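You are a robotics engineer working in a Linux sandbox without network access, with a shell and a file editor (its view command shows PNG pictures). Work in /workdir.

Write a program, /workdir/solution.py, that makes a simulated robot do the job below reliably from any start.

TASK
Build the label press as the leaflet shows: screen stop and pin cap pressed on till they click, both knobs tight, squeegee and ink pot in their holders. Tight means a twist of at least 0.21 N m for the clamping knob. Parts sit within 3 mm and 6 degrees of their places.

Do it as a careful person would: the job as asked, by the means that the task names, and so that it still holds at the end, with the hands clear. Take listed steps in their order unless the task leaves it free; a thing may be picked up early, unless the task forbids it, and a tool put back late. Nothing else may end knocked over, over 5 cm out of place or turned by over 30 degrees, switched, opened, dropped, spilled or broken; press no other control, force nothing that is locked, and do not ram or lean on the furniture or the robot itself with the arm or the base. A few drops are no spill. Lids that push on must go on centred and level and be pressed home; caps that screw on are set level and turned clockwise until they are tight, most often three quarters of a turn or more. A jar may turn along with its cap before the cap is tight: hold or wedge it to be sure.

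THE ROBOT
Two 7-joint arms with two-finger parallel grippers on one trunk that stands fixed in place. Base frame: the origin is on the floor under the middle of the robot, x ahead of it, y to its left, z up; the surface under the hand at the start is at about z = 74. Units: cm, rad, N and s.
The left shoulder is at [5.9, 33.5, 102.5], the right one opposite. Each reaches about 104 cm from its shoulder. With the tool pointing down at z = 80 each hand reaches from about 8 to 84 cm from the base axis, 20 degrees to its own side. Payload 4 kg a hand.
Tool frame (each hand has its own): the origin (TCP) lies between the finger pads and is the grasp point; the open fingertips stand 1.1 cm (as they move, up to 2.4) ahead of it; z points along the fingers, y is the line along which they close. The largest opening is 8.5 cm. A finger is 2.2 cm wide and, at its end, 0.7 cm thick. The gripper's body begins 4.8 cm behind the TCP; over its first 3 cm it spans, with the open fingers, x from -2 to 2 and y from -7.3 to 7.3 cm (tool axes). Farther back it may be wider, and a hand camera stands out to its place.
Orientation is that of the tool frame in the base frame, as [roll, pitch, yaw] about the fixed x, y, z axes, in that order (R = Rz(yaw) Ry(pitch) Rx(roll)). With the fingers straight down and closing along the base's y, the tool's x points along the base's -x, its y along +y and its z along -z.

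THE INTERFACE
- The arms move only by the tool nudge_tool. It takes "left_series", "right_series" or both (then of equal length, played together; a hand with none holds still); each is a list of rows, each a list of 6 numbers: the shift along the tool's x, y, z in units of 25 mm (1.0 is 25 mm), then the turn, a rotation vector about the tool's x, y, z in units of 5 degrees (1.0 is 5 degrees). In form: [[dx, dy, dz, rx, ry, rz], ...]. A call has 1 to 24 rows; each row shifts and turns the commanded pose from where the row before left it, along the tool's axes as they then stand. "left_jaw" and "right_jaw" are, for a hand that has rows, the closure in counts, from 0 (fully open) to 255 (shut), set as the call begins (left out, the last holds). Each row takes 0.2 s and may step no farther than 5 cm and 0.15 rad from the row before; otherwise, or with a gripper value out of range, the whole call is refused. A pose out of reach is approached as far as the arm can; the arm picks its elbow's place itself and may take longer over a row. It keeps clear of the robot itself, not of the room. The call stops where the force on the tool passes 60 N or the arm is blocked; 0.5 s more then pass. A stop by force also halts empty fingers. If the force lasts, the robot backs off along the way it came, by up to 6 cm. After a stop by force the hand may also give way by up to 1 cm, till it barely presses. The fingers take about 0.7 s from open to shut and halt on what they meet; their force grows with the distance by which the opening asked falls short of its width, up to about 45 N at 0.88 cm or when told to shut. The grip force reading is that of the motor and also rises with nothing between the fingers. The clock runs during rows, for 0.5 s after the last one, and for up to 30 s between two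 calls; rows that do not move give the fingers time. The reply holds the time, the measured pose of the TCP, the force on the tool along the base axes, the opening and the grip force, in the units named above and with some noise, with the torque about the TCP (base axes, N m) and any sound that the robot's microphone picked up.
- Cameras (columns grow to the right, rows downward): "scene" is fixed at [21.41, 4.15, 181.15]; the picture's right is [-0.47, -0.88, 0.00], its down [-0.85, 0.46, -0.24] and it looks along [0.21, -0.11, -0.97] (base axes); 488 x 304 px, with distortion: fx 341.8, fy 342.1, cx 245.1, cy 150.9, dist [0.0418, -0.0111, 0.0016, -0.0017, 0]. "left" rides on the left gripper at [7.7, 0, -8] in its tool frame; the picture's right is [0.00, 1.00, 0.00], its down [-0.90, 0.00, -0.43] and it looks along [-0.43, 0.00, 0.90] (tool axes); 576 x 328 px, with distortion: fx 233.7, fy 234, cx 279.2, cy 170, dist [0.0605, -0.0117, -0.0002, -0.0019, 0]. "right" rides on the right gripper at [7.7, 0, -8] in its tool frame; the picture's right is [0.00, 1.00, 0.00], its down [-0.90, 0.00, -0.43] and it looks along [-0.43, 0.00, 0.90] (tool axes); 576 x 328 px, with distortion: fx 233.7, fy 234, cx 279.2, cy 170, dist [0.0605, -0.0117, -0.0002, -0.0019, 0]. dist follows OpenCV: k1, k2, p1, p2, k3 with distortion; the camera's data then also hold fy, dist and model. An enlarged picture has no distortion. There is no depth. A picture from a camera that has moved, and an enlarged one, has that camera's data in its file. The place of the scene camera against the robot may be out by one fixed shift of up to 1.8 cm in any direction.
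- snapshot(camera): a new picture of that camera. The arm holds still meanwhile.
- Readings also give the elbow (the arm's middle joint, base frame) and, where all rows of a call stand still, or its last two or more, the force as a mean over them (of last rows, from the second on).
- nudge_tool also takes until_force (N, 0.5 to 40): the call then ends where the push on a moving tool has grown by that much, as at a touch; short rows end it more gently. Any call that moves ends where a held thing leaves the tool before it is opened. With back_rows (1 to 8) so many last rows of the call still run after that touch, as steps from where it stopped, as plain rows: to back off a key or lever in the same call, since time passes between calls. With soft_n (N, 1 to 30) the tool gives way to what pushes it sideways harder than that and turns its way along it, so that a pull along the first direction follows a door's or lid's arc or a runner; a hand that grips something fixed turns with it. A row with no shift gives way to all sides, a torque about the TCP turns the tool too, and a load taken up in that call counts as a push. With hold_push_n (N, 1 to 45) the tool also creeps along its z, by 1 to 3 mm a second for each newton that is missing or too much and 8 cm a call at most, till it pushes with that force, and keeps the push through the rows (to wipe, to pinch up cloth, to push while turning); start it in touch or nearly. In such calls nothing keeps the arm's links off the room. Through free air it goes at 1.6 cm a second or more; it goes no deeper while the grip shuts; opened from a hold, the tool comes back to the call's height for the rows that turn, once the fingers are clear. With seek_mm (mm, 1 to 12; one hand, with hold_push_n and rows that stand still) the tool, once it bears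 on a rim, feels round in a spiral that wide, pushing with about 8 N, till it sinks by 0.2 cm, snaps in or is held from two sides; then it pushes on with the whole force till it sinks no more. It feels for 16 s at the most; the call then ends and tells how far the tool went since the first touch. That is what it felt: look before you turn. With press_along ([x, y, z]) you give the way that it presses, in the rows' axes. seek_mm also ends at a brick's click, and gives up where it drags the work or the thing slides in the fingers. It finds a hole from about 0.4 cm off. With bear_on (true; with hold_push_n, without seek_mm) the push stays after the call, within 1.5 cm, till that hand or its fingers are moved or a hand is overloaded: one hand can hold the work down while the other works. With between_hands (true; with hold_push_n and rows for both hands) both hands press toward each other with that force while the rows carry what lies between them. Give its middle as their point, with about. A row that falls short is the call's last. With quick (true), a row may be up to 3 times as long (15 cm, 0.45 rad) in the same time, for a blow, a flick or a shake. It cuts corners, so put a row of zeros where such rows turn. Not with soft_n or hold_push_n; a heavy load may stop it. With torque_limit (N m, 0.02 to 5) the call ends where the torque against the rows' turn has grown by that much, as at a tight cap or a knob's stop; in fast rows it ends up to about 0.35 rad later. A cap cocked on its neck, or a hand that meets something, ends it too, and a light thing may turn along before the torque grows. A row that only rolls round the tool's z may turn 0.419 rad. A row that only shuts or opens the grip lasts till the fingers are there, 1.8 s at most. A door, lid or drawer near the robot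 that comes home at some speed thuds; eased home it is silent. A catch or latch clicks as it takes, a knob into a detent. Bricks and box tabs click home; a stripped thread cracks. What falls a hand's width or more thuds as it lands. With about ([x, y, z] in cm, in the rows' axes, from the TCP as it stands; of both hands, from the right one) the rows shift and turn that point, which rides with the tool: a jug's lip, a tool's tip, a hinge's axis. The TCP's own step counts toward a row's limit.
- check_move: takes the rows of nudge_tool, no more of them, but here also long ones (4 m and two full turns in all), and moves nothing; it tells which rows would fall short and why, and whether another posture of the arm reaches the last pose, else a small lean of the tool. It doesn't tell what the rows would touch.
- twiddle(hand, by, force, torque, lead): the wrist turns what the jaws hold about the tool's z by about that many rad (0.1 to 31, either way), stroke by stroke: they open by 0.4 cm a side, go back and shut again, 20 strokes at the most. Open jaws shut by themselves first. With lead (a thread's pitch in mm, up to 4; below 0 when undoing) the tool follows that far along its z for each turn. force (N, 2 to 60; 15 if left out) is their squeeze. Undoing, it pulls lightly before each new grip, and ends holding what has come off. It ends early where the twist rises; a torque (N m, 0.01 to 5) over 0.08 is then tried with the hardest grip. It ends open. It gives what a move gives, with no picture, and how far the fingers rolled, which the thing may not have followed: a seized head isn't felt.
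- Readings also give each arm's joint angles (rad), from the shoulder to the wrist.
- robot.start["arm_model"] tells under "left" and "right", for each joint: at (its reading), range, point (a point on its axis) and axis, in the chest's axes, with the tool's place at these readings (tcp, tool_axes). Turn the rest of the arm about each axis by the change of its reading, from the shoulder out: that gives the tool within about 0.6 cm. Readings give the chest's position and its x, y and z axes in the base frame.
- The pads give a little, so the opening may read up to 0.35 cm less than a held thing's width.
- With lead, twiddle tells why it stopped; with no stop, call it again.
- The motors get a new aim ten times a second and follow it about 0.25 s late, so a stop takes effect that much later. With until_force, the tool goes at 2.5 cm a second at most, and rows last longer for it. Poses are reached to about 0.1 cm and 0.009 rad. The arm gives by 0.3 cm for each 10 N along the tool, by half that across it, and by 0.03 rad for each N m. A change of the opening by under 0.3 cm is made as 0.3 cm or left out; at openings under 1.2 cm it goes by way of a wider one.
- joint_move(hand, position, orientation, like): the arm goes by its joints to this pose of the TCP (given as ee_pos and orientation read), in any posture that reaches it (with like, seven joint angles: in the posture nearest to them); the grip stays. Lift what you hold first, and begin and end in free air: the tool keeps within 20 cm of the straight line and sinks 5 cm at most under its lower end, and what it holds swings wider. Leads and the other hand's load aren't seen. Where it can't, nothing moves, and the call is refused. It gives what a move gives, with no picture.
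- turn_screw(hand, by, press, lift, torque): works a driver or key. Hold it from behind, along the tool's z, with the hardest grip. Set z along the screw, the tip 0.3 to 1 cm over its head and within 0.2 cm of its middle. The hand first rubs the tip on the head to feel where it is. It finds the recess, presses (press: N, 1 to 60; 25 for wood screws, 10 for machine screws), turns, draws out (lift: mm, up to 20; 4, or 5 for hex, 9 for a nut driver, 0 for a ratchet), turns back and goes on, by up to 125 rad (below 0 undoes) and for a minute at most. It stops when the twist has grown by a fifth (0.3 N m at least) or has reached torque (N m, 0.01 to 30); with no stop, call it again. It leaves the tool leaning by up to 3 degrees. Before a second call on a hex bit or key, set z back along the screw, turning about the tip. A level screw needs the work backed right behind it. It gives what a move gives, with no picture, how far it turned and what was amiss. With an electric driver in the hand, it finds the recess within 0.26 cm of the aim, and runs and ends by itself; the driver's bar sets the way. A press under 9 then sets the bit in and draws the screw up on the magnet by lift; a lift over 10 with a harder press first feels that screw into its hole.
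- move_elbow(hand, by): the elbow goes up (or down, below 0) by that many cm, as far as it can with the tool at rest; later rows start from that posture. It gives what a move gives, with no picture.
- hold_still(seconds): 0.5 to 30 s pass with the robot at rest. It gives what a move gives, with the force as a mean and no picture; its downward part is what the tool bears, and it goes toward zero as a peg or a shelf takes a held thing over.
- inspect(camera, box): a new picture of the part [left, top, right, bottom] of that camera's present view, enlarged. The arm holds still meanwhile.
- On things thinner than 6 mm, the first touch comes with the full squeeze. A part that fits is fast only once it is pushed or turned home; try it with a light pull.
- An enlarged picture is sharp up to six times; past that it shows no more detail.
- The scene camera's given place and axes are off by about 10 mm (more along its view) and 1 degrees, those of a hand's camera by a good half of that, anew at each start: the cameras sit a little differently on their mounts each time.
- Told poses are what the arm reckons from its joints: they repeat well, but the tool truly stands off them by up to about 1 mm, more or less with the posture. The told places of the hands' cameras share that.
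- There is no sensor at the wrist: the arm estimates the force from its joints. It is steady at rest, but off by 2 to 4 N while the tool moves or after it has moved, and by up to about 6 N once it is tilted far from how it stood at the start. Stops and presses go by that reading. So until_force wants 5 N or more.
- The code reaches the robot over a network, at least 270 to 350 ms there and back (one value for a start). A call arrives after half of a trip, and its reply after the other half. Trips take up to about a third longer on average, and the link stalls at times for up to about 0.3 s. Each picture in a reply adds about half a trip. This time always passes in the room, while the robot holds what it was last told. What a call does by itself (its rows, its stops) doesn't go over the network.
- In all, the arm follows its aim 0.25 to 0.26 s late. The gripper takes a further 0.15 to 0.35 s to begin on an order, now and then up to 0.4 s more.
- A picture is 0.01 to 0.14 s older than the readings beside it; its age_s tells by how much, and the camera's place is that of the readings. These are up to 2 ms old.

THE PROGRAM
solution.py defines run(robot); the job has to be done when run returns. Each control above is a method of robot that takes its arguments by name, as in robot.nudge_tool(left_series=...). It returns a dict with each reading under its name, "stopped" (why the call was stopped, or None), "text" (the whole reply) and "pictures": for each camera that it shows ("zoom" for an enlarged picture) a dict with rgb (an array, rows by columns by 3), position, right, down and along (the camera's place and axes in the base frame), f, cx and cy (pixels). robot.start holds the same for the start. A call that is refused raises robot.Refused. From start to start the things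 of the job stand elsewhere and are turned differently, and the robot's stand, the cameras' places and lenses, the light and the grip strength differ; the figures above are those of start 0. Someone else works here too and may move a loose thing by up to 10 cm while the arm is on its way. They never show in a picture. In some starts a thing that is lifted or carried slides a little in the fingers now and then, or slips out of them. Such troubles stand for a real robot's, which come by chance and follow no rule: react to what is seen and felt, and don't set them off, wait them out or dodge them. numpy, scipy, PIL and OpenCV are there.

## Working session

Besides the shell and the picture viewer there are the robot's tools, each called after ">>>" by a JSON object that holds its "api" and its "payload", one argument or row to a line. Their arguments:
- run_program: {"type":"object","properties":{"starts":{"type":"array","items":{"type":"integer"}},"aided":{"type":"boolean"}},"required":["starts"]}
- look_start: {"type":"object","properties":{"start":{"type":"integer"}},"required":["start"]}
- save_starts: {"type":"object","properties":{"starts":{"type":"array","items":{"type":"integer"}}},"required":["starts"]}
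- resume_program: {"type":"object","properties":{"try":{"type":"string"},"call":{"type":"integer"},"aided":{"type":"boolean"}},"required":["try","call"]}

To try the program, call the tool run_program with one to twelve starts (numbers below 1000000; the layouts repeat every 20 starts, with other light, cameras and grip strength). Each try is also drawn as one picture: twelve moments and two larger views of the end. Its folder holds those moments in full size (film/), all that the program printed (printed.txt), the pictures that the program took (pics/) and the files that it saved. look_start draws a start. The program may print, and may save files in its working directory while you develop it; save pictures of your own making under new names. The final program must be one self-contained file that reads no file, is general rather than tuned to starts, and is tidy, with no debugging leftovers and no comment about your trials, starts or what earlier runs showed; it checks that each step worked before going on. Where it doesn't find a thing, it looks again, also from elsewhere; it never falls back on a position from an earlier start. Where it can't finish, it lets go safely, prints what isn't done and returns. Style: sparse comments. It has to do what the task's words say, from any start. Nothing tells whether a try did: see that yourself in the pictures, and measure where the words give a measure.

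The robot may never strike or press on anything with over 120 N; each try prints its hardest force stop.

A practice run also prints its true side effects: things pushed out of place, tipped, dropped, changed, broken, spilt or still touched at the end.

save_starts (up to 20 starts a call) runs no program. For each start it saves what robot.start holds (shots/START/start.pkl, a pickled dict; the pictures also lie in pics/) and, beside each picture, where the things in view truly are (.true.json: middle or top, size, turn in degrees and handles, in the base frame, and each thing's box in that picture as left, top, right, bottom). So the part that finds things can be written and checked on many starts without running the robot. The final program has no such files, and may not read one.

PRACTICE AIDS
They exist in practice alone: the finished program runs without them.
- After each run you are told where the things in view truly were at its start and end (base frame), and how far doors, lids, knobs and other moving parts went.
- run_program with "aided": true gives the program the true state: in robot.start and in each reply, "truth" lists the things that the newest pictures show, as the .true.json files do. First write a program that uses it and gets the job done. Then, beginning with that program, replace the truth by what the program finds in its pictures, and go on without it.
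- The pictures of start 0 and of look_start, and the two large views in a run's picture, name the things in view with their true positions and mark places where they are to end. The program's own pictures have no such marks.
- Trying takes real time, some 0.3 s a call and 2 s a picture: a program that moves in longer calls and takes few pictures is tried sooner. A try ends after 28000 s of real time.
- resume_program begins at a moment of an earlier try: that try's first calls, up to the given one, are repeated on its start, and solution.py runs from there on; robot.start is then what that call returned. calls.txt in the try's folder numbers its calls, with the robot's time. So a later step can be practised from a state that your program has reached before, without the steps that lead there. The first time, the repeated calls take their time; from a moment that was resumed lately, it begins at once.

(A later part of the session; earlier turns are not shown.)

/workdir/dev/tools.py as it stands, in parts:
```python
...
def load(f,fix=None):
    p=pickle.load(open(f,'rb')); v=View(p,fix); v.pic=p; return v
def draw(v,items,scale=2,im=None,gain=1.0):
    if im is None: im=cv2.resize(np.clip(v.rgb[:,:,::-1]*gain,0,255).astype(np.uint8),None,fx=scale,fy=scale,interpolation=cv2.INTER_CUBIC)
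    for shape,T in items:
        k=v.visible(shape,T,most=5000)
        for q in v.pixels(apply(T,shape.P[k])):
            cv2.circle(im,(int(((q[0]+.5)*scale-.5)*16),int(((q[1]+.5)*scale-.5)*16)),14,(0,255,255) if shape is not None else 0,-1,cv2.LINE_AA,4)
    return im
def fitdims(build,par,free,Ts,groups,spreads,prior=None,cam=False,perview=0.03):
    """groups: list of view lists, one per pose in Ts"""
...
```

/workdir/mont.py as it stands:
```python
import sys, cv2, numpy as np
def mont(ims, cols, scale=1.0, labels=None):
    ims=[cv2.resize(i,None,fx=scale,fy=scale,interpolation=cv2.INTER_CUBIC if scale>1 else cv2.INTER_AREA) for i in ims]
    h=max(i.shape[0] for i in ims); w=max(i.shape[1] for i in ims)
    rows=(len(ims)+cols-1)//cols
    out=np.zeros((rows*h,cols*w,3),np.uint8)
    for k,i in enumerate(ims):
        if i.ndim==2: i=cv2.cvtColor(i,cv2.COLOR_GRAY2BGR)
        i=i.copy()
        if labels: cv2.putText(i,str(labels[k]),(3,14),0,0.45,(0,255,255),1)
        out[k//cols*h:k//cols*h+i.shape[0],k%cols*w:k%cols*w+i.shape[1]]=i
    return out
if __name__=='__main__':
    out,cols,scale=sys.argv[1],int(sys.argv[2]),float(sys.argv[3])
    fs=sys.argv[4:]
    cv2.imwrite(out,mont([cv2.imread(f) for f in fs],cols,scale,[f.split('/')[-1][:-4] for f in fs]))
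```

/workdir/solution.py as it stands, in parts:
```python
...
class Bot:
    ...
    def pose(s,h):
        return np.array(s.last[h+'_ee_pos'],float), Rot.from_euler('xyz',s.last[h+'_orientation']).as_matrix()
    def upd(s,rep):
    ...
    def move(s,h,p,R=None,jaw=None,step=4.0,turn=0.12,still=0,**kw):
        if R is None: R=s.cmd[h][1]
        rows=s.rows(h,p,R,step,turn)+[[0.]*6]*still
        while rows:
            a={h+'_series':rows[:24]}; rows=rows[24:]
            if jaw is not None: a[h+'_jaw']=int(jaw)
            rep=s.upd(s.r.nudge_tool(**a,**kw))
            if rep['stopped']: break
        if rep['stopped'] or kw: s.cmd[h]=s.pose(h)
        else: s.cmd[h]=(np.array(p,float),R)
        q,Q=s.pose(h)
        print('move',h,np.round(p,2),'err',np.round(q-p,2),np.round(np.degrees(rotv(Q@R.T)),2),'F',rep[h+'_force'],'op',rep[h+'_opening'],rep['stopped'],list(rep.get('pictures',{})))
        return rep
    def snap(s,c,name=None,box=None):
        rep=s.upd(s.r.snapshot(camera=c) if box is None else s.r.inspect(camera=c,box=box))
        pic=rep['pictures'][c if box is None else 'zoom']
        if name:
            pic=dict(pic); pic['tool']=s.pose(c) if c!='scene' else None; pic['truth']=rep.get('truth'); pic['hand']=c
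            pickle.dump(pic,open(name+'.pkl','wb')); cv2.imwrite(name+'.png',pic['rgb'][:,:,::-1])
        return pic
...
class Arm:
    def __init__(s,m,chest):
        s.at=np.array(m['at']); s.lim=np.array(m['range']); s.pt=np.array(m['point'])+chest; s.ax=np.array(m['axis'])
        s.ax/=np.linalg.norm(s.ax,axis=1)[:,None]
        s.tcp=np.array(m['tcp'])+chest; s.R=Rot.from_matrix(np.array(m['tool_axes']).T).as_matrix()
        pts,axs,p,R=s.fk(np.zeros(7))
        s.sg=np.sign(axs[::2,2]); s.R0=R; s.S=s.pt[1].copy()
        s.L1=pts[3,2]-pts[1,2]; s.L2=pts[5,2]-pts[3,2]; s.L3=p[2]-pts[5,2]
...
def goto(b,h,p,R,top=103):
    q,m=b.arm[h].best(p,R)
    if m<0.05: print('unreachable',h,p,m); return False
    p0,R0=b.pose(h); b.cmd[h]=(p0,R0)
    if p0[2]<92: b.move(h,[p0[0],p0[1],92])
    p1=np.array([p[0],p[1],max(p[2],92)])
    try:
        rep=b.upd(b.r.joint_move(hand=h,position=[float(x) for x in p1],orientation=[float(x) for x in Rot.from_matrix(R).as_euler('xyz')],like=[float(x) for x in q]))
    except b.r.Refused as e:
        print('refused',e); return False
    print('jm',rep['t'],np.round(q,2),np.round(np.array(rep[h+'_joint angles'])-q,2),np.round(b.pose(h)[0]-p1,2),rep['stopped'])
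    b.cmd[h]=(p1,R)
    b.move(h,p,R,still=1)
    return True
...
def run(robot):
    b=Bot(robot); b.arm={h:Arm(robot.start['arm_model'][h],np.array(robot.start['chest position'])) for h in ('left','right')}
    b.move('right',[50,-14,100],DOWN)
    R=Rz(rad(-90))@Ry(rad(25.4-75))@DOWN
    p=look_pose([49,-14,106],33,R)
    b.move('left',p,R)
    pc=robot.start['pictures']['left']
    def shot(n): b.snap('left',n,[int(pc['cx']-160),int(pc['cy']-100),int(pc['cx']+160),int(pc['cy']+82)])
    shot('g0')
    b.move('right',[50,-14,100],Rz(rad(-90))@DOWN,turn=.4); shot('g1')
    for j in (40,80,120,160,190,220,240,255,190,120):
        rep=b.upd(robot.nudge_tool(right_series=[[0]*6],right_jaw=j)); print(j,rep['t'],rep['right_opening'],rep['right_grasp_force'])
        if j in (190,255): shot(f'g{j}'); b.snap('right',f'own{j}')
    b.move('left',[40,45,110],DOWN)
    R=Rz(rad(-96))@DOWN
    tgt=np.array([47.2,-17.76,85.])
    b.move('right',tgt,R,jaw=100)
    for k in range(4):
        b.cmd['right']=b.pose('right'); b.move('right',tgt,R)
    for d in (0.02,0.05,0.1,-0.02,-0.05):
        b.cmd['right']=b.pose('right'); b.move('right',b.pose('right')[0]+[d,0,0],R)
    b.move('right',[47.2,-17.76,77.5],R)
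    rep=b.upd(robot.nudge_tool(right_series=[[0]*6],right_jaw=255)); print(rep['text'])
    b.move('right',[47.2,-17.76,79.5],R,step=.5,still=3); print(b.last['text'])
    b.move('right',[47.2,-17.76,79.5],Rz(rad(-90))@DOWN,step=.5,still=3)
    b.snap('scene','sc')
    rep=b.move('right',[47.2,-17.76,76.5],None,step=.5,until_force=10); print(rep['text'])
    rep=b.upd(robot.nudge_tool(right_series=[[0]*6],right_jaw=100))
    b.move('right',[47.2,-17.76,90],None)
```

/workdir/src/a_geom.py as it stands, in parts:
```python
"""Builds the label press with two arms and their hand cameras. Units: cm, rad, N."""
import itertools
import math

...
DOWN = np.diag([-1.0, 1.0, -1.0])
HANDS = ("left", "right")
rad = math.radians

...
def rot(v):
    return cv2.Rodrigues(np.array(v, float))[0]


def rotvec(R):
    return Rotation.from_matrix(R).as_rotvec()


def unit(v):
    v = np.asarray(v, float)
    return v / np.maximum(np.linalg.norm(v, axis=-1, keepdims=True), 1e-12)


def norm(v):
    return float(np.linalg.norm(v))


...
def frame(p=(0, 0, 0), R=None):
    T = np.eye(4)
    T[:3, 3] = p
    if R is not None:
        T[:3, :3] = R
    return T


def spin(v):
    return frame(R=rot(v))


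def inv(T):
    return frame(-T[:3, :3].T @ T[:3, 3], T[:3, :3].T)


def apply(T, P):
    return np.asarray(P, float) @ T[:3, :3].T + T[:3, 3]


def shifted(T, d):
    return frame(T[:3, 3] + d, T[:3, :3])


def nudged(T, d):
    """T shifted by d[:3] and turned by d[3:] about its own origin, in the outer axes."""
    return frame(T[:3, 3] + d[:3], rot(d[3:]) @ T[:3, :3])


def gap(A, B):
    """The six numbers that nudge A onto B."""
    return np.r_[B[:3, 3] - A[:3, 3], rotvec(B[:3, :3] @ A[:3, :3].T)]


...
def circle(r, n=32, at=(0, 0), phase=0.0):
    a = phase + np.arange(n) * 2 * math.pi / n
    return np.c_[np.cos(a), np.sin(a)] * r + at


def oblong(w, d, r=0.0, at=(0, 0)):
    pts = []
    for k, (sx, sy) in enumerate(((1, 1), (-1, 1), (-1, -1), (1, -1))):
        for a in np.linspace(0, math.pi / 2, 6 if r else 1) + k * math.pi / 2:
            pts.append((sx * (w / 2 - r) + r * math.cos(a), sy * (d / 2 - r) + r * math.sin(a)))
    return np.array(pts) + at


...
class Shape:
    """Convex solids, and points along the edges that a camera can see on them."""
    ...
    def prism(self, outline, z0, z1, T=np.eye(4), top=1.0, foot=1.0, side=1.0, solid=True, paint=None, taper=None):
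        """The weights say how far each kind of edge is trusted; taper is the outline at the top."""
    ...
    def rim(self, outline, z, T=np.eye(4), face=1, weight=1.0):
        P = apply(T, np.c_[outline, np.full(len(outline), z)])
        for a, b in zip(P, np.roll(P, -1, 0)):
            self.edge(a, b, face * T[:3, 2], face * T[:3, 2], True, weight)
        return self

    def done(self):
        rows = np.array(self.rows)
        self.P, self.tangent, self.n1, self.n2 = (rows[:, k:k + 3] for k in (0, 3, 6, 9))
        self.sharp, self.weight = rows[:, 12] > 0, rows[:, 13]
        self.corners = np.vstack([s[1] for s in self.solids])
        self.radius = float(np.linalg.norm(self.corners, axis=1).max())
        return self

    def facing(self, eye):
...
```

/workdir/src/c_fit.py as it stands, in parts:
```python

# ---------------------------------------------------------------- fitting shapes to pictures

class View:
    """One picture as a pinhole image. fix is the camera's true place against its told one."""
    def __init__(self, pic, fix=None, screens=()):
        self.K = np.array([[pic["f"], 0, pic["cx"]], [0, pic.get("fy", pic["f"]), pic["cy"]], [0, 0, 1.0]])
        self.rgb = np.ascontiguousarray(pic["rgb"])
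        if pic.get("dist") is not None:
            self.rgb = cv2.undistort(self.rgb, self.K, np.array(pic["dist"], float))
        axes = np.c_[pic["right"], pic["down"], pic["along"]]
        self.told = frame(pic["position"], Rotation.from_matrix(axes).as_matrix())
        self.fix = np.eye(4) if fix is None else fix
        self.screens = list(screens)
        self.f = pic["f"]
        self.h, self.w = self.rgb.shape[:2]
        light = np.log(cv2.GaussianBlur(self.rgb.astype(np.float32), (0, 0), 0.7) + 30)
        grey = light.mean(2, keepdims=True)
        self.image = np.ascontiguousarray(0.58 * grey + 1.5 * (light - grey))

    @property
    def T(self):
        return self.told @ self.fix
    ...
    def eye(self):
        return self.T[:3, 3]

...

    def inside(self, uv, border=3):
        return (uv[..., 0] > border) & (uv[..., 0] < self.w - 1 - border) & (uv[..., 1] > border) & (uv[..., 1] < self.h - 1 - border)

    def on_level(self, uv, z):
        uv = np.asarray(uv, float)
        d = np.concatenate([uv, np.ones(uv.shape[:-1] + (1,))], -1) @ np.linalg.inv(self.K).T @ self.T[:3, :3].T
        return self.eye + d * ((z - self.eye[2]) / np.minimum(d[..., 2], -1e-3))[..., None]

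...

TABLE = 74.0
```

```bash
cd /workdir; cat > src/b_models.py <<'E'


# ---------------------------------------------------------------- the parts
# Each part's frame has the axes that the base has once the part is fitted: x to the right, y to the back.

ALONG_X = frame(R=np.c_[Y, Z, X])
PLATE = 0.8
HINGE_Y, HINGE_Z = 10.5, 6.6


def base_shape():
    s = Shape(0.3).prism(oblong(22.96, 26.56, 1.2), 0, 0.75, foot=0, side=0, paint="teal")
    sockets = [(oblong(3.82, 3.82, 0.45, (0, -3.2)), oblong(3.08, 3.08, 0, (0, -3.2)), 2.55),
               (oblong(2.46, 6.68, 0.35, (-9.3, -5)), oblong(1.88, 6.12, 0, (-9.3, -5)), 3.75),
               (circle(1.01, 24, (0, -10.7)), circle(0.62, 24, (0, -10.7)), 2.36),
               (circle(2.28, 32, (8.9, -5)), circle(1.99, 32, (8.9, -5)), 1.94)]
    sockets += [(oblong(2.25, 3.84, 0.35, (x, HINGE_Y)), oblong(1.68, 3.28, 0, (x, HINGE_Y)), 2.55) for x in (-5.35, 5.35)]
    for outer, inner, z in sockets:
        s.prism(outer, 0.75, z - 0.12, foot=0.3, top=0, side=0.5, paint="teal")
        s.rim(outer, z - 0.04, weight=0.5).rim(inner, z - 0.12)
    s.prism(oblong(5.96, 7.38, 0, (0, 8.59)), 0.75, 5.26, foot=0.3, paint="teal")
    s.prism(oblong(5.96, 0.38, 0, (0, 12.09)), 5.26, 6.62, foot=0.3, paint="teal")
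    return s.prism(oblong(5.96, 0.28, 0, (0, 5.04)), 5.26, 5.6, foot=0, top=0.5, paint="teal").done()


def stop_shape():
    s = Shape(0.12).prism(circle(0.6, 24), 0.06, 1.6, top=0, foot=-1, paint="metal")
    s.prism(circle(0.95, 24), 1.6, 4.72, paint="metal")
    return s.prism(circle(0.95, 24), 4.72, 5.27, foot=0, top=-1, paint="black").done()


def post_shape():
    return Shape(0.15).prism(oblong(2.96, 2.96), 0, 3.98, foot=0.5, paint="metal").done()


def platen_shape():
    s = Shape(0.2).prism(oblong(5.6, 10.0, 0.8), 1.03, 1.98, paint="white")
    return s.prism(oblong(3.8, 3.8, 0.4), 0, 1.03, top=0, foot=0.5, side=0.5, paint="white").done()


def block_shape():
    arch = circle(1.59, 32, (0, 5.8))[:17]
    s = Shape(0.15).prism(np.r_[[[-1.59, 0], [1.59, 0]], arch], -0.79, 0.79, ALONG_X, paint="orange")
    for face in (1, -1):
        s.rim(circle(0.46, 20, (0, 5.8)), face * 0.79, ALONG_X, face)
    return s.done()


def head_shape():
    s = Shape(0.2).prism(oblong(8.94, 5.18, 0, (0, -2.59)), 0, 0.8, foot=0.3, paint="metal")
    s.prism(circle(1.3, 32, (0, 1.3)), -4.47, 4.47, ALONG_X, paint="metal")
    for side in (1, -1):
        s.rim(circle(0.4, 24, (0, 1.3)), side * 4.47, ALONG_X, side)
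        s.prism(circle(0.26, 12, (3 * side, -3.5)), 0.8, 3.33, foot=0, top=-1, paint="metal")
    return s.done()


def pin_shape():
    s = Shape(0.15).prism(circle(0.35, 24), 0, 13.62, ALONG_X, foot=0, top=-1, paint="metal")
    return s.prism(circle(1.11, 24), -1.9, 0, ALONG_X, paint="red").done()


def cap_shape():
    s = Shape(0.12).prism(circle(1.15, 6), 0.04, 2.16, ALONG_X, paint="red")
    s.rim(circle(0.42, 6), 0.12, ALONG_X, -1)
    return s.rim(circle(1.16, 6), 1.25, ALONG_X, weight=0.0).done()


def screen_shape():
    s = Shape(0.3).prism(oblong(11.96, 16.54, 1.62, (0, -1.7)), 0, 1.4, foot=0.3, solid=False)
    s.rim(oblong(8.8, 13.4, 0, (0, -1.7)), 1.4)
    for w, d, at in ((1.56, 13.4, (5.2, -1.7)), (1.56, 13.4, (-5.2, -1.7)), (10.8, 1.56, (0, 5.8)), (10.8, 1.56, (0, -9.2))):
        s.prism(oblong(w, d, 0, at), 0, 1.38, top=0, foot=0, side=0, paint="metal")
    s.prism(oblong(8.8, 13.4, 0, (0, -1.7)), 0.02, 0.08, top=0, foot=0, side=0, paint="pink")
    s.prism(oblong(9, 3.43, 0, (0, 8.285)), 0, 0.4, foot=0, side=0, paint="metal")
    for x in (3, -3):
        s.rim(circle(0.375, 20, (x, 8.6)), 0.4, weight=2)
    return s.done()


def bar_shape():
    s = Shape(0.15).prism(oblong(9, 2.2), 0, 1.1, foot=0.7, paint="blue")
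    for x in (3, -3):
        s.rim(circle(0.37, 20, (x, 0)), 1.1).rim(circle(0.37, 20, (x, 0)), 0, face=-1)
    return s.done()


def knob_shape():
    lobes = circle(1, 40) * (1.39 + 0.108 * np.cos(np.arange(40) * math.pi / 4))[:, None]
    s = Shape(0.15).prism(lobes, 1.07, 2.15, top=-1, paint="black")
    s.prism(lobes, 2.15, 2.3, taper=0.87 * lobes, foot=0, top=0.5, side=0, paint="black")
    return s.prism(circle(0.68, 20), 0, 1.07, top=0, paint="brass").done()


def pot_shape():
    s = Shape(0.2).prism(circle(1.9), 0, 2.67, top=0, foot=0.5, paint="white")
    return s.prism(circle(1.99), 2.67, 3.96, foot=0.2, paint="white").done()


def squeegee_shape():
    s = Shape(0.15).prism(oblong(5.98, 4.6, 0.3, (0, 4.1)), -0.75, 0.75, ALONG_X, top=-0.5, foot=-0.5, side=-0.5, paint="wood")
    s.prism(oblong(5.4, 4.0, 0, (0, 4.1)), -0.9, 0.9, ALONG_X, top=0, foot=0, side=0, paint="wood")
    return s.prism(oblong(0.6, 6.0), 0, 1.8, paint="green").done()


def stand_shape():
    s = Shape(0.15).prism(oblong(3.2, 5.6, 0.8), 0, 0.4, foot=0.3, paint="white")
    return s.prism(circle(1.05, 24), 0.4, 2.0, foot=0.3, paint="white").rim(circle(0.65, 24), 1.9).done()


def cradle_shape():
    s = Shape(0.2).prism(oblong(11.6, 3.2, 0.8), 0, 0.4, foot=0.3, paint="white")
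    for x in (-3.8, 3.8):
        s.prism(oblong(0.8, 1.8, 0, (x, 0)), 0.4, 2.6, top=0, foot=0, side=0.3, paint="white")
    return s.done()


def leaflet_shape():
    board = frame(R=rot(-X * rad(26.8)))
    s = Shape(0.8).prism(oblong(42, 0.3, 0, (0, 0.15)), 0, 29.7, board, paint="white")
    return s.prism(np.array([[1.5, 0], [19.3, 0], [12, 20]]), -16, 16, ALONG_X, top=0, foot=0, side=0).done()
E
cat > /tmp/g.py <<'E'
for f in ['src/a_geom.py','src/b_models.py','src/c_fit.py','dev/tools.py']: exec(open('/workdir/'+f).read())
fixL,fixR=pickle.load(open('/workdir/dev/fix0.pkl','rb'))
d='/workdir/runs/004_start0/'
def G(p): return type('g',(),p)
def stand(p):
    g=G(p); s=Shape(.15)
    s.prism(oblong(g.w,g.d,g.r),0,g.t,foot=.3); s.prism(circle(g.R,24),g.t,g.z,foot=.3); s.rim(circle(g.h,24),g.z-.1)
    return s.done()
def cradle(p):
    g=G(p); s=Shape(0.2).prism(oblong(g.w, g.d, g.r), 0, g.t, foot=0.3)
    for x in (g.a, g.b): s.prism(oblong(g.pw, g.pd, 0, (x, 0)), g.t, g.z, top=.3, foot=.5)
    return s.done()
def leaf(p):
    g=G(p); return Shape(0.5).prism(oblong(g.w, 0.3, 0, (0, 0.15)), 0, g.h, frame(R=rot(-X * g.a))).done()
ims=[]
vs=[load(f,fixL) for f in sorted(glob.glob(d+'fix?.pkl'))]
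T=frame([50.9,2.1,74]); T=frame(vs[0].on_level([392,128],74.4)*[1,1,0]+[0,0,74]); print(T[:3,3])
par,(T,)=fitdims(stand,dict(w=3.2,d=5.5,r=.8,t=.4,R=1,z=2,h=.62),['w','d','r','t','R','z','h'],[T],[vs],[.3,.2,.2,.1,.1,.05,.05,.03])
ims+=[draw(v,[(stand(par),T)],1) for v in vs[:3]]
vs=[load(f,fixL) for f in sorted(glob.glob(d+'pin?.pkl'))]
T=frame([66.45,12.6,74],rot(Z*rad(-90))); p0=dict(w=11.6,d=3.2,r=.8,t=.4,a=-3.5,b=3.5,pw=.8,pd=1.8,z=2.6)
c=vs[0].on_level([[170,125],[492,128],[330,90],[330,160]],74.4); print(c); T[:2,3]=c[2,0]/2+c[3,0]/2,c[0,1]/2+c[1,1]/2; p0['w']=c[1,1]-c[0,1]
par,(T,)=fitdims(cradle,p0,list(p0),[T],[vs],[.3,.2,.2,.1,.1,.05,.05,.03])
ims+=[draw(v,[(cradle(par),T)],1) for v in vs[:3]]
vs=[load('/workdir/runs/002_start0/leaf.pkl',fixR)]+[load(f,fixR) for f in sorted(glob.glob(d+'base[1368]_w.pkl'))]
T=frame([75.7,-2.2,74],rot(Z*rad(-96)))
par,(T,)=fitdims(leaf,dict(w=42,h=29.7,a=.468),['a'],[T],[vs],[1,.7,.5,.3,.2,.2,.1])
ims+=[draw(v,[(leaf(par),T)],1) for v in vs[:3]]
cv2.imwrite('/workdir/view/a.png',mont(ims,3))
E
python3 /tmp/g.py
```

```text
[49.78419115  2.1305066  74.        ]
support 0.43 {'w': 3.212, 'd': 5.643, 'r': 0.802, 't': 0.412, 'R': 1.029, 'z': 2.022, 'h': 0.62}
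  pose [50.006  2.085 74.001] [-0.04 -0.09  0.38]
[[66.36288557  8.37244482 74.4       ]
 [66.24630831 19.73788499 74.4       ]
 [64.50723506 13.93189487 74.4       ]
 [68.13689952 14.1267386  74.4       ]]
support 0.25 {'w': 11.103, 'd': 3.374, 'r': 0.831, 't': 0.38, 'a': -3.62, 'b': 3.571, 'pw': 0.837, 'pd': 1.516, 'z': 2.547}
  pose [66.38  14.049 74.   ] [ 2.00e-02 -1.30e-01 -8.97e+01]
support 0.43 {'a': 0.495}
  pose [75.955 -2.472 74.001] [ -0.    -0.2  -95.58]
```

View /workdir/view/a.png

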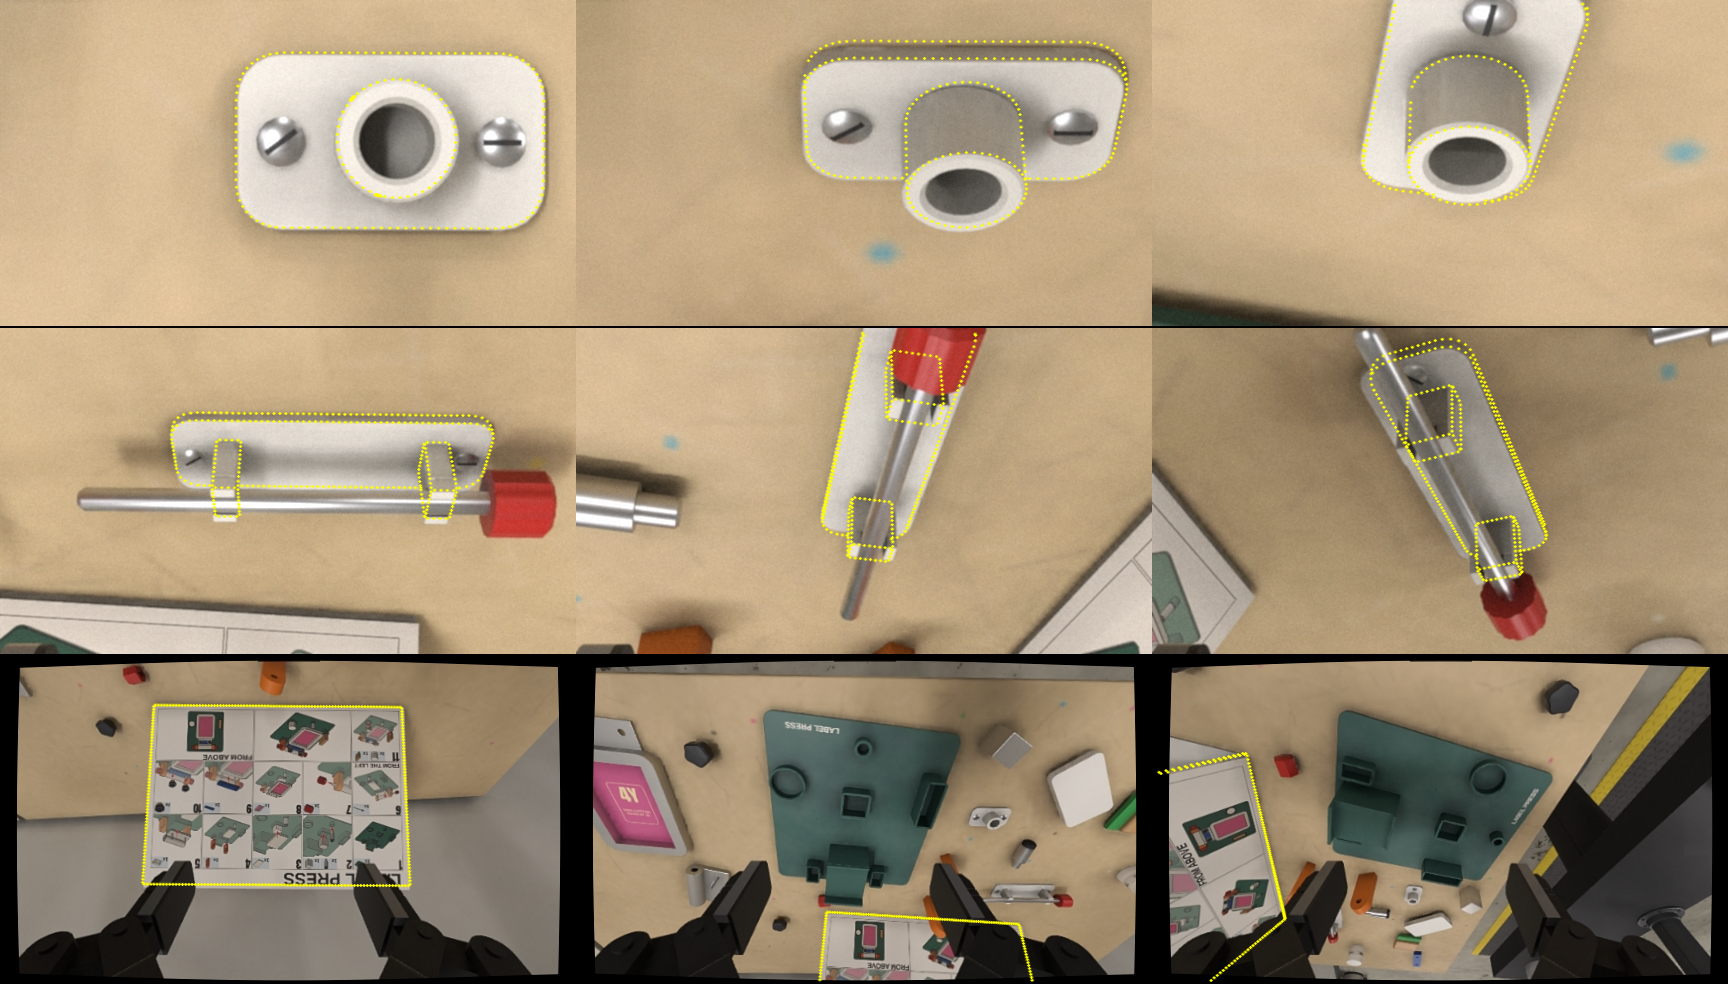

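```bash
cd /workdir; python3 - <<'E'
import re
p='src/b_models.py'; s=open(p).read()
s=s.replace("s = Shape(0.2).prism(oblong(11.6, 3.2, 0.8), 0, 0.4, foot=0.3, paint=\"white\")\n    for x in (-3.8, 3.8):\n        s.prism(oblong(0.8, 1.8, 0, (x, 0)), 0.4, 2.6,","s = Shape(0.2).prism(oblong(11.0, 3.4, 0.8), 0, 0.4, foot=0.3, paint=\"white\")\n    for x in (-3.6, 3.6):\n        s.prism(oblong(0.8, 1.6, 0, (x, 0)), 0.4, 2.7,")
s=s.replace("""    return s.prism(circle(1.05, 24), 0.4, 2.0, foot=0.3, paint="white").rim(circle(0.65, 24), 1.9).done()""","""    s.prism(circle(1.04, 24), 0.4, 1.9, top=0, foot=0.3, paint="white")
    return s.rim(circle(1.04, 24), 2.02).rim(circle(0.64, 24), 1.9).done()""")
s=s.replace("rad(26.8)","rad(28)")
open(p,'w').write(s)
p='src/c_fit.py'; s=open(p).read()
s=s.replace("""        if pic.get("dist") is not None:
            self.rgb = cv2.undistort(self.rgb, self.K, np.array(pic["dist"], float))
""","""        self.h, self.w = self.rgb.shape[:2]
        self.valid = np.ones((self.h, self.w), bool)
        if pic.get("dist") is not None:
            u, v = cv2.initUndistortRectifyMap(self.K, np.array(pic["dist"], float), None, self.K, (self.w, self.h), cv2.CV_32F)
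            self.rgb = cv2.remap(self.rgb, u, v, cv2.INTER_CUBIC, borderMode=cv2.BORDER_REPLICATE)
            self.valid = (u > 2) & (u < self.w - 3) & (v > 2) & (v < self.h - 3)
""").replace("""        self.f = pic["f"]
        self.h, self.w = self.rgb.shape[:2]
""","""        self.f = pic["f"]
""").replace("""    def inside(self, uv, border=3):
        return (uv[..., 0] > border) & (uv[..., 0] < self.w - 1 - border) & (uv[..., 1] > border) & (uv[..., 1] < self.h - 1 - border)
""","""    def cells(self, uv):
        return (np.clip(uv[..., 1] + 0.5, 0, self.h - 1).astype(int), np.clip(uv[..., 0] + 0.5, 0, self.w - 1).astype(int))

    def inside(self, uv):
        return ((uv > 3) & (uv < (self.w - 4, self.h - 4))).all(-1) & self.valid[self.cells(uv)]
""").replace("\n\nTABLE = 74.0\n","")
open(p,'w').write(s)
p='src/a_geom.py'; s=open(p).read()
s=s.replace('HANDS = ("left", "right")\n','TABLE = 74.0\n')
s=s.replace("""        self.radius = float(np.linalg.norm(self.corners, axis=1).max())
        return self
""","""        self.low, self.high = self.corners.min(0), self.corners.max(0)
        self.mid = (self.low + self.high) / 2
        self.radius = float(np.linalg.norm(self.corners - self.mid, axis=1).max())
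        return self

    def distance(self, P, limit):
        \"\"\"How near the points P come to the shape, up to limit; below 0 if they are in it.\"\"\"
        P = P[((P > self.low - limit) & (P < self.high + limit)).all(1)]
        for planes, corners, _ in self.solids if len(P) else ():
            Q = P[((P > corners.min(0) - max(limit, 0)) & (P < corners.max(0) + max(limit, 0))).all(1)]
            if len(Q):
                limit = min(limit, (Q @ planes[:, :3].T + planes[:, 3]).max(1).min())
        return limit
""").replace("rows = np.array(self.rows)\n","rows = np.array(self.rows).reshape(-1, 14)\n").replace("import itertools\n","import functools\nimport itertools\n")
open(p,'w').write(s)
E
cat > src/d_hand.py <<'E'


# ---------------------------------------------------------------- the arms

OPEN = 8.5


class Trouble(Exception):
    """A step went wrong in a way that a fresh look and a new try may mend."""


class Dropped(Trouble):
    pass


def fingertip(width):
    """How far the fingertips stand ahead of the TCP at this opening."""
    return math.sqrt(5.7 ** 2 - (width / 2 - 0.55) ** 2) - 3.25


def finger_outlines(width):
    y, z = width / 2, fingertip(width)
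    pad = np.array([[y, z - 4], [y + 1.3, z - 4], [y + 1.3, z - 0.9], [y + 0.7, z], [y, z]])
    links = np.array([[0.6, -9], [7, -9], [max(7, y + 3.1), -6.5], [y + 3.1, z - 4.1], [y + 1.3, z - 3.6], [y, z - 3.8], [0.6, -7]])
    return (pad, 1.1), (links, 1.85)


@functools.lru_cache(None)
def finger_shape(width):
    s = Shape()
    for (outline, half), side in itertools.product(finger_outlines(width), (1, -1)):
        s.prism(outline * (side, 1), -half, half, ALONG_X, top=0, foot=0, side=0)
    return s.done()


def box_points(low, high, pitch):
    grid = np.meshgrid(*[np.linspace(a, b, math.ceil((b - a) / pitch) + 1) for a, b in zip(low, high)])
    P = np.stack(grid, -1).reshape(-1, 3)
    return P[(np.isclose(P, low) | np.isclose(P, high)).any(1)]


@functools.lru_cache(None)
def hand_points(width):
    """Points on the skin of the fingers, and of the rest of the hand up to the wrist."""
    groups = []
    for (outline, half), pitch in zip(finger_outlines(width), (0.55, 1.2)):
        ring = np.vstack([np.linspace(a, b, math.ceil(norm(b - a) / pitch), endpoint=False)
                          for a, b in zip(outline, np.roll(outline, -1, 0))])
        groups.append(np.array([(x, side * y, z) for x in np.linspace(-half, half, 4) for y, z in ring for side in (1, -1)]))
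    body = [groups[1], box_points((-1.8, -2.4, -6), (1.8, 2.4, -4.8), 1.2), box_points((-5.8, -2.5, -11.6), (-3, 2.5, -8), 1.8),
            box_points((6.4, -2.3, -11.5), (10, 2.3, -7.8), 1.8), box_points((4, -4.6, -17), (7.8, 4.6, -14), 3)]
    body += [np.c_[circle(3.9 if z > -13 else 4.9, 12), np.full(12, z)] for z in np.arange(-10, -37, -3.0)]
    return groups[0], np.vstack(body)


class Arm:
    """The arm's reach, from the joint model taken as a shoulder, an elbow and a wrist."""

    SWIVELS = np.radians([0, -15, 15, -30, 30])

    def __init__(self, model, chest):
        self.limits = np.array(model["range"])
        points, axes, T = [], [], np.eye(4)
        for point, axis, at in zip(np.array(model["point"]), unit(model["axis"]), model["at"]):
            points.append(apply(T, point))
            axes.append(T[:3, :3] @ axis)
            T = T @ frame(point) @ spin(-at * axis) @ frame(-point)
        self.signs = np.sign(np.array(axes)[::2, 2])
        self.upright = T[:3, :3] @ np.array(model["tool_axes"]).T
        self.shoulder = np.array(model["point"][1]) + chest
        self.upper, self.fore = points[3][2] - points[1][2], points[5][2] - points[3][2]
        self.tool = apply(T, model["tcp"])[2] - points[5][2]

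    def postures(self, poses):
        """Joint angles for each pose and each swivel of the elbow, and the shoulder's distance from the wrist."""
        d = poses[:, :3, 3] - poses[:, :3, 2] * self.tool - self.shoulder
        span = np.linalg.norm(d, axis=1)
        D = np.clip(span, 12, self.upper + self.fore - 0.01)[:, None, None]
        d = unit(d)[:, None]
        up = unit(Z - d * d[..., 2:])
        out = np.cos(self.SWIVELS)[:, None] * up + np.sin(self.SWIVELS)[:, None] * np.cross(d, up)
        a = (self.upper ** 2 - self.fore ** 2 + D * D) / (2 * D)
        elbow = a * d + np.sqrt(self.upper ** 2 - a * a) * out
        z1, z2 = unit(elbow), unit(D * d - elbow)
        y = unit(np.cross(z1, z2))
        upper = np.stack([np.cross(y, z1), y, z1], -1)
        wrist = np.stack([np.cross(y, z2), y, z2], -2) @ (poses[:, None, :3, :3] @ self.upright.T)

        def ball(M):
            return np.arctan2(M[..., 1, 2], M[..., 0, 2]), np.arccos(np.clip(M[..., 2, 2], -1, 1)), np.arctan2(M[..., 2, 1], -M[..., 2, 0])

        q = np.stack([*ball(upper), np.arccos(np.clip((z1 * z2).sum(-1), -1, 1)), *ball(wrist)], -1)
        q[..., ::2] *= self.signs
        return q, span

    def ease(self, poses):
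        """A cost for each pose that grows near the joints' ends and is infinite out of reach, and its posture."""
        q, span = self.postures(np.array(poses).reshape(-1, 4, 4))
        room = np.minimum(q - self.limits[:, 0], self.limits[:, 1] - q)
        cost = (np.clip(0.35 - room, 0, None) ** 2).sum(-1) * 12 + np.abs(self.SWIVELS) * 0.5
        cost += np.clip(0.3 - q[..., 5], 0, None) * 2 + np.clip(np.abs(q[..., 4]) - 1.6, 0, None)
        cost[room.min(-1) < 0.07] = np.inf
        k = cost.argmin(1)
        i = np.arange(len(k))
        far = span - (self.upper + self.fore - 5)
        return cost[i, k] + np.where(far > 4, np.inf, np.clip(far, 0, None) * 0.15), q[i, k]


def swing(A, B, lap=0, step=4.8, turn=0.145):
    """Poses from A to B in steps that a row may take; lap 1 rolls the long way round."""
    axis = np.cross(A[:3, 2], B[:3, 2])
    tilt = unit(axis) * math.atan2(norm(axis), A[:3, 2] @ B[:3, 2])
    roll = rotvec((rot(tilt) @ A[:3, :3]).T @ B[:3, :3])[2]
    roll -= lap * math.copysign(2 * math.pi, roll)
    shift = B[:3, 3] - A[:3, 3]
    n = max(1, math.ceil(max(norm(shift) / step, math.hypot(norm(tilt), roll) / turn)))
    return [frame(A[:3, 3] + s * shift, rot(s * tilt) @ A[:3, :3] @ rot(s * roll * Z)) for s in np.arange(1, n + 1) / n]


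def rows_through(poses):
    steps = [inv(A) @ B for A, B in zip(poses, poses[1:])]
    return [[float(x) for x in np.r_[S[:3, 3] / 2.5, rotvec(S[:3, :3]) / rad(5)].round(5)] for S in steps]


class Hand:
    def __init__(self, job, name):
        self.job, self.robot, self.name = job, job.robot, name
        start = self.robot.start
        self.arm = Arm(start["arm_model"][name], np.array(start["chest position"]))
        self.side = 1 if name == "left" else -1
        self.fix, self.bias, self.mounts = np.eye(4), np.zeros(3), []
        self.held, self.grip = None, None
        self.lens = start["pictures"][name]
        self.note(self.lens)

    def reading(self, what):
        return np.array(self.job.state[f"{self.name}_{what}"], float)

    @property
    def opening(self):
        return float(self.reading("opening"))

    @property
    def told(self):
        return frame(self.reading("ee_pos"), Rotation.from_euler("xyz", self.reading("orientation")).as_matrix())

    @property
    def T(self):
        """The tool's pose, in the terms of the camera's last picture."""
        return shifted(self.told, self.bias)

    @property
    def camera(self):
        return self.T @ self.mount @ self.fix

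    def note(self, pic):
        view = View(pic, self.fix)
        if len(self.mounts) < 12:
            self.mounts.append(inv(self.told) @ view.told)
            mounts = np.array(self.mounts)
            self.mount = frame(mounts[:, :3, 3].mean(0), Rotation.from_matrix(mounts[:, :3, :3]).mean().as_matrix())
        view.tool = view.told @ inv(self.mount)
        view.screens = [(finger_shape(round(self.opening, 1)), view.tool)]
        self.bias = view.tool[:3, 3] - self.told[:3, 3]
        return view

    def picture(self, points=None, margin=1.0):
        """The whole view, or an enlargement round these points."""
        lens = self.lens
        h, w = lens["rgb"].shape[:2]
        if points is not None:
            C = apply(inv(self.camera), np.reshape(points, (-1, 3)))
            C = C[C[:, 2] > 2]
        if points is None or not len(C):
            return self.note(self.job.call("snapshot", camera=self.name)["pictures"][self.name])
        xy = C[:, :2] / C[:, 2:]
        r2 = np.minimum((xy * xy).sum(1, keepdims=True), 2.5)
        k1, k2 = lens.get("dist", (0, 0))[:2]
        uv = xy * (1 + k1 * r2 + k2 * r2 * r2) * lens["f"] + (lens["cx"], lens["cy"])
        pad = margin * lens["f"] / C[:, 2].mean()
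        low, high = np.clip(uv.min(0) - pad, 0, (w, h)), np.clip(uv.max(0) + pad, 0, (w, h))
        size = np.array([w, h]) * np.clip(((high - low) / (w, h)).max(), 1 / 6, 1)
        low = np.clip((low + high - size) / 2, 0, (w, h) - size)
        box = [int(v) for v in (*low, *(low + size))]
        return self.note(self.job.call("inspect", camera=self.name, box=box)["pictures"]["zoom"])

    def play(self, rows, jaw=None, **options):
        if jaw is not None:
            options[f"{self.name}_jaw"] = int(np.clip(round(255 * (1 - jaw / OPEN)), 0, 255))
        for k in range(0, len(rows), 24):
            reply = self.job.call("nudge_tool", **{f"{self.name}_series": rows[k:k + 24]}, **options)
            if reply["stopped"]:
                break
        return reply

    def line(self, T, step=4.8, jaw=None, rest=0, **options):
        return self.play(rows_through([self.T, *swing(self.T, T, step=step)]) + [[0.0] * 6] * rest, jaw, **options)

    def set_jaw(self, width):
        return self.play([[0.0] * 6], width)

    def settle(self, T, within=0.035):
        """Goes to T, then takes up the joints' play."""
        self.line(T, step=2.0)
        for _ in range(3):
            d = gap(self.T, T)
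            if norm(d[:3]) < within and norm(d[3:]) < 0.005:
                break
            self.line(nudged(self.T, d * 0.6))

    def at(self, T, within=0.6):
        d = gap(self.T, T)
        return norm(d[:3]) < within and norm(d[3:]) < within * 0.05

    def can_follow(self, poses):
        keep = np.unique(np.linspace(0, len(poses) - 1, min(24, len(poses))).round().astype(int))
        rows = rows_through([self.T] + [poses[k] for k in keep])
        return "fall short" not in self.robot.check_move(**{f"{self.name}_series": rows})["text"]

    def roll_room(self, poses):
        """How near the last joint would come to its end along the poses."""
        q = self.arm.postures(np.array([self.T, *poses]))[0][:, 0]
        wrist = np.unwrap(q[:, 6] + np.cos(np.minimum(q[:, 5], math.pi / 2)) * np.unwrap(q[:, 4]))
        now = self.reading("joint angles")
        end = now[6] + math.cos(min(abs(now[5]), math.pi / 2)) * now[4] + wrist[-1] - wrist[0]
        return self.arm.limits[6, 1] - abs(end)

    def skin(self, T, width):
        P = np.vstack(hand_points(round(width, 1)))[::2]
        if self.held:
            P = np.r_[P, apply(self.grip, self.held.shape.corners)]
        return apply(T, P)

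    def routes(self, T, width):
        """Ways to T over everything on the table, lowest first."""
        A, job = self.T, self.job
        lift = [TABLE + 9.0 - self.skin(P, width)[:, 2].min() + P[2, 3] for P in (A, *swing(A, T, step=20, turn=0.4))]
        middle = (A[:3, 3] + T[:3, 3]) / 2 - self.arm.shoulder
        detours = [None] + [self.arm.shoulder[:2] + unit(middle[:2]) * r for r in (45, 35)]
        for extra, via, lap in itertools.product((0, 3, 7, 14), detours, (0, 1)):
            z = max(lift) + extra
            B, C = (shifted(P, Z * max(0, z - P[2, 3])) for P in (A, T))
            cruise = swing(B, C, lap, step=4.8 if via is None else 3.0, turn=0.145)
            if via is not None:
                bend = np.r_[via - (B[:2, 3] + C[:2, 3]) / 2, 0]
                cruise = swing(B, C, lap, step=4.8 * norm(C[:3, 3] - B[:3, 3]) / (norm(C[:3, 3] - B[:3, 3]) + 3.2 * norm(bend)) + 1e-3)
                cruise = [shifted(P, bend * math.sin(math.pi * (k + 1) / len(cruise))) for k, P in enumerate(cruise)]
            if len(cruise) > 70 or self.roll_room(cruise) < -0.35:
                continue
            if all(job.clearance(self.skin(P, width), 1.2, [self.held]) >= 1.2 for P in cruise[:-1]):
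                yield (swing(A, B) if B[2, 3] > A[2, 3] + 0.3 else []) + cruise + (swing(C, T) if C[2, 3] > T[2, 3] else [])

    def travel(self, T, jaw=None, then=()):
        """Carries the tool to T, in a posture from which the poses in then can be reached."""
        width = max(self.opening, jaw or 0)
        onward = [P for A, B in zip([T, *then], then) for P in swing(A, B)]
        self.job.make_way(self, T)
        for route in itertools.islice(self.routes(T, width), 5):
            if self.can_follow(route + onward):
                self.check(self.play(rows_through([self.T, *route]), jaw))
                break
        else:
            self.reposture(T, jaw)
        if not self.at(T):
            self.check(self.line(T))
        if not self.at(T) or (onward and not self.can_follow(onward)):
            raise Trouble(f"the {self.name} arm can't get there")

    def reposture(self, T, jaw):
        high = TABLE + 28
        aloft = [shifted(T, Z * max(0, high - T[2, 3]) * k + np.r_[self.arm.shoulder[:2] - T[:2, 3], 0] * pull)
                 for k, pull in ((1, 0), (1, 0.12), (0.6, 0), (1, 0.25), (1, -0.3))]
        costs, postures = self.arm.ease(aloft)
        self.check(self.line(shifted(self.T, Z * max(0, high - self.T[2, 3])), jaw=jaw))
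        for P, cost, q in zip(aloft, costs, postures):
            if cost < np.inf and self.job.clearance(self.skin(P, OPEN), 4, [self.held]) >= 4:
                try:
                    self.check(self.job.call("joint_move", hand=self.name, position=P[:3, 3].tolist(), like=q.tolist(),
                                             orientation=Rotation.from_matrix(P[:3, :3]).as_euler("xyz").tolist()))
                except self.robot.Refused:
                    continue
                return
        raise Trouble(f"the {self.name} arm finds no way")

    def check(self, reply):
        if self.held and self.opening < self.width - 0.45:
            raise Dropped(f"the {self.held.name} slipped out of the fingers")
        if reply["stopped"]:
            raise Trouble(f"the {self.name} arm was stopped: {reply['stopped']}")
        return reply

    def looking(self, point, distance, azimuth, tilt, roll=0.0):
        """The tool's pose for a view of the point, tilted from straight down toward the azimuth."""
        R = rot(Z * azimuth) @ rot(-Y * tilt) @ np.c_[-Y, -X, -Z] @ rot(Z * roll)
        return frame(point - R[:, 2] * distance, R) @ inv(self.mount)
E
cat > dev/rec.py <<'E'


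# ---- development recorder
import pickle as _pickle, time as _time, traceback as _tb
class Rec:
    def __init__(s,robot):
        s._r=robot; s.start=robot.start; s.Refused=robot.Refused; s.log=[('start',{},s._strip(robot.start))]; s.n=0; s.t0=_time.time(); s.wait=0; s.now=robot.start['t']
    def _strip(s,rep):
        rep=dict(rep)
        rep['pictures']={c:{**p,'rgb':cv2.imencode('.png',p['rgb'])[1]} for c,p in rep.get('pictures',{}).items()}
        return rep
    def __getattr__(s,name):
        f=getattr(s._r,name)
        def g(**kw):
            t=_time.time()
            try: rep=f(**kw)
            except s.Refused as e:
                s.log.append((name,kw,str(e))); print('   # REFUSED',name,e); raise
            s.wait+=_time.time()-t
            s.n+=1; s.log.append((name,kw,s._strip(rep))); s.now=rep.get('t',s.now)
            show(s.n,name,kw,rep)
            return rep
        return g
    def save(s):
        _pickle.dump(s.log,open('log.pkl','wb')); print('# real %.0f s, of them waiting %.0f s; robot %.0f s'%(_time.time()-s.t0,s.wait,s.now))
def show(n,name,kw,rep):
    if name=='check_move':
        if 'short' in rep['text']: print('   #',n,'check',rep['text'][:200])
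        return
    if name in('inspect','snapshot'): print('   #',n,name,kw.get('camera'),kw.get('box','')); return
    hs=[h for h in('left','right') if h+'_series' in kw or kw.get('hand')==h]
    o={k:(np.round(v,2).tolist() if not isinstance(v,(str,bool)) else v) for k,v in kw.items() if 'series' not in k and k not in('hand','like','position','orientation')}
    known=('t:','left_','right_','chest','left joints','right joints')
    extra=[l for l in rep['text'].split('\n') if not l.startswith(known)]
    print('   #',n,rep['t'],name[:5],*[f"{h[0]}{len(kw.get(h+'_series',[]))} {rep[h+'_ee_pos']} F{rep[h+'_force']} w{rep[h+'_opening']}" for h in hs],o or '',' | '.join(extra)[:330])
_run=run
def run(robot):
    r=Rec(robot)
    try: _run(r)
    except Exception: print(_tb.format_exc())
    finally: r.save()
E
cat > dev/x_survey.py <<'E'
class Job:
    def __init__(s,robot):
        s.robot=robot; s.state=dict(robot.start); s.left,s.right=Hand(s,'left'),Hand(s,'right')
    def call(s,name,**kw):
        rep=getattr(s.robot,name)(**kw); s.state.update(rep); return rep
    def clearance(s,P,limit,skip=()):
        return min(limit,P[:,2].min()-TABLE,LEAF.distance(apply(inv(s.leaf),P),limit))
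    def make_way(s,h,T): pass
LEAF=leaflet_shape()
def run(robot):
    job=Job(robot); truth=robot.start['truth']
    job.leaf=frame([76,-15,74],rot(-Z*rad(90)))
    for t in truth:
        if t['name']=='leaflet': job.leaf=frame([t['centre'][0],t['centre'][1],74],rot(Z*rad(t['yaw'])))@frame([0,-9.4,0])
    base=np.array(truth[0]['centre'][:2]+[75.])
    spots={'right':[(54,-20),(54,-55),(30,-58),(30,-20)],'left':[(54,15),(30,18)]}
    allspots=spots['right']+spots['left']
    for h,o in((job.left,job.right),(job.right,job.left)):
        o.travel(frame([38,o.side*52,108],rot(Z*rad(180+o.side*30))@DOWN))
        for x,y in spots[h.name]:
            P=np.array([x,y,74.])
            c=[h.looking(P,42,0,rad(t)) for t in (0,10,20,-10,-20,-30)]
            cost=h.arm.ease(c)[0]+np.array([0,.3,.6,.3,.6,.9]); h.travel(c[cost.argmin()]); h.picture()
            for t in truth[1:]:
                d=[norm(np.array(t['centre'][:2])-q) for q in allspots]
                if t['name']!='leaflet' and allspots[np.argmin(d)]==(x,y): h.picture([t['centre']],max(t['size'])*.6+1.5)
        out=math.atan2(*(base-h.arm.shoulder)[1::-1])
        for az,tilt,roll in((0,35,180),(-50,35,180),(50,35,180),(0,10,90),(0,10,0),(0,10,-90)):
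            T=h.looking(base,33,out+rad(az),rad(tilt),rad(roll))
            for k in range(5):
                if h.arm.ease([T])[0][0]<2 and job.clearance(h.skin(T,8.5),5)>=5: break
                T=h.looking(base,33,out+rad(az)*(1-.15*k),rad(tilt+6*k+6),rad(roll))
            else: print('skip'); continue
            try: h.travel(T)
            except Trouble as e: print(e); continue
            h.picture(np.c_[circle(15,8)+base[:2],np.full(8,75)],0)
E
cat src/a_geom.py src/b_models.py src/c_fit.py src/d_hand.py dev/x_survey.py dev/rec.py > solution.py
```

```text
(no output)
```

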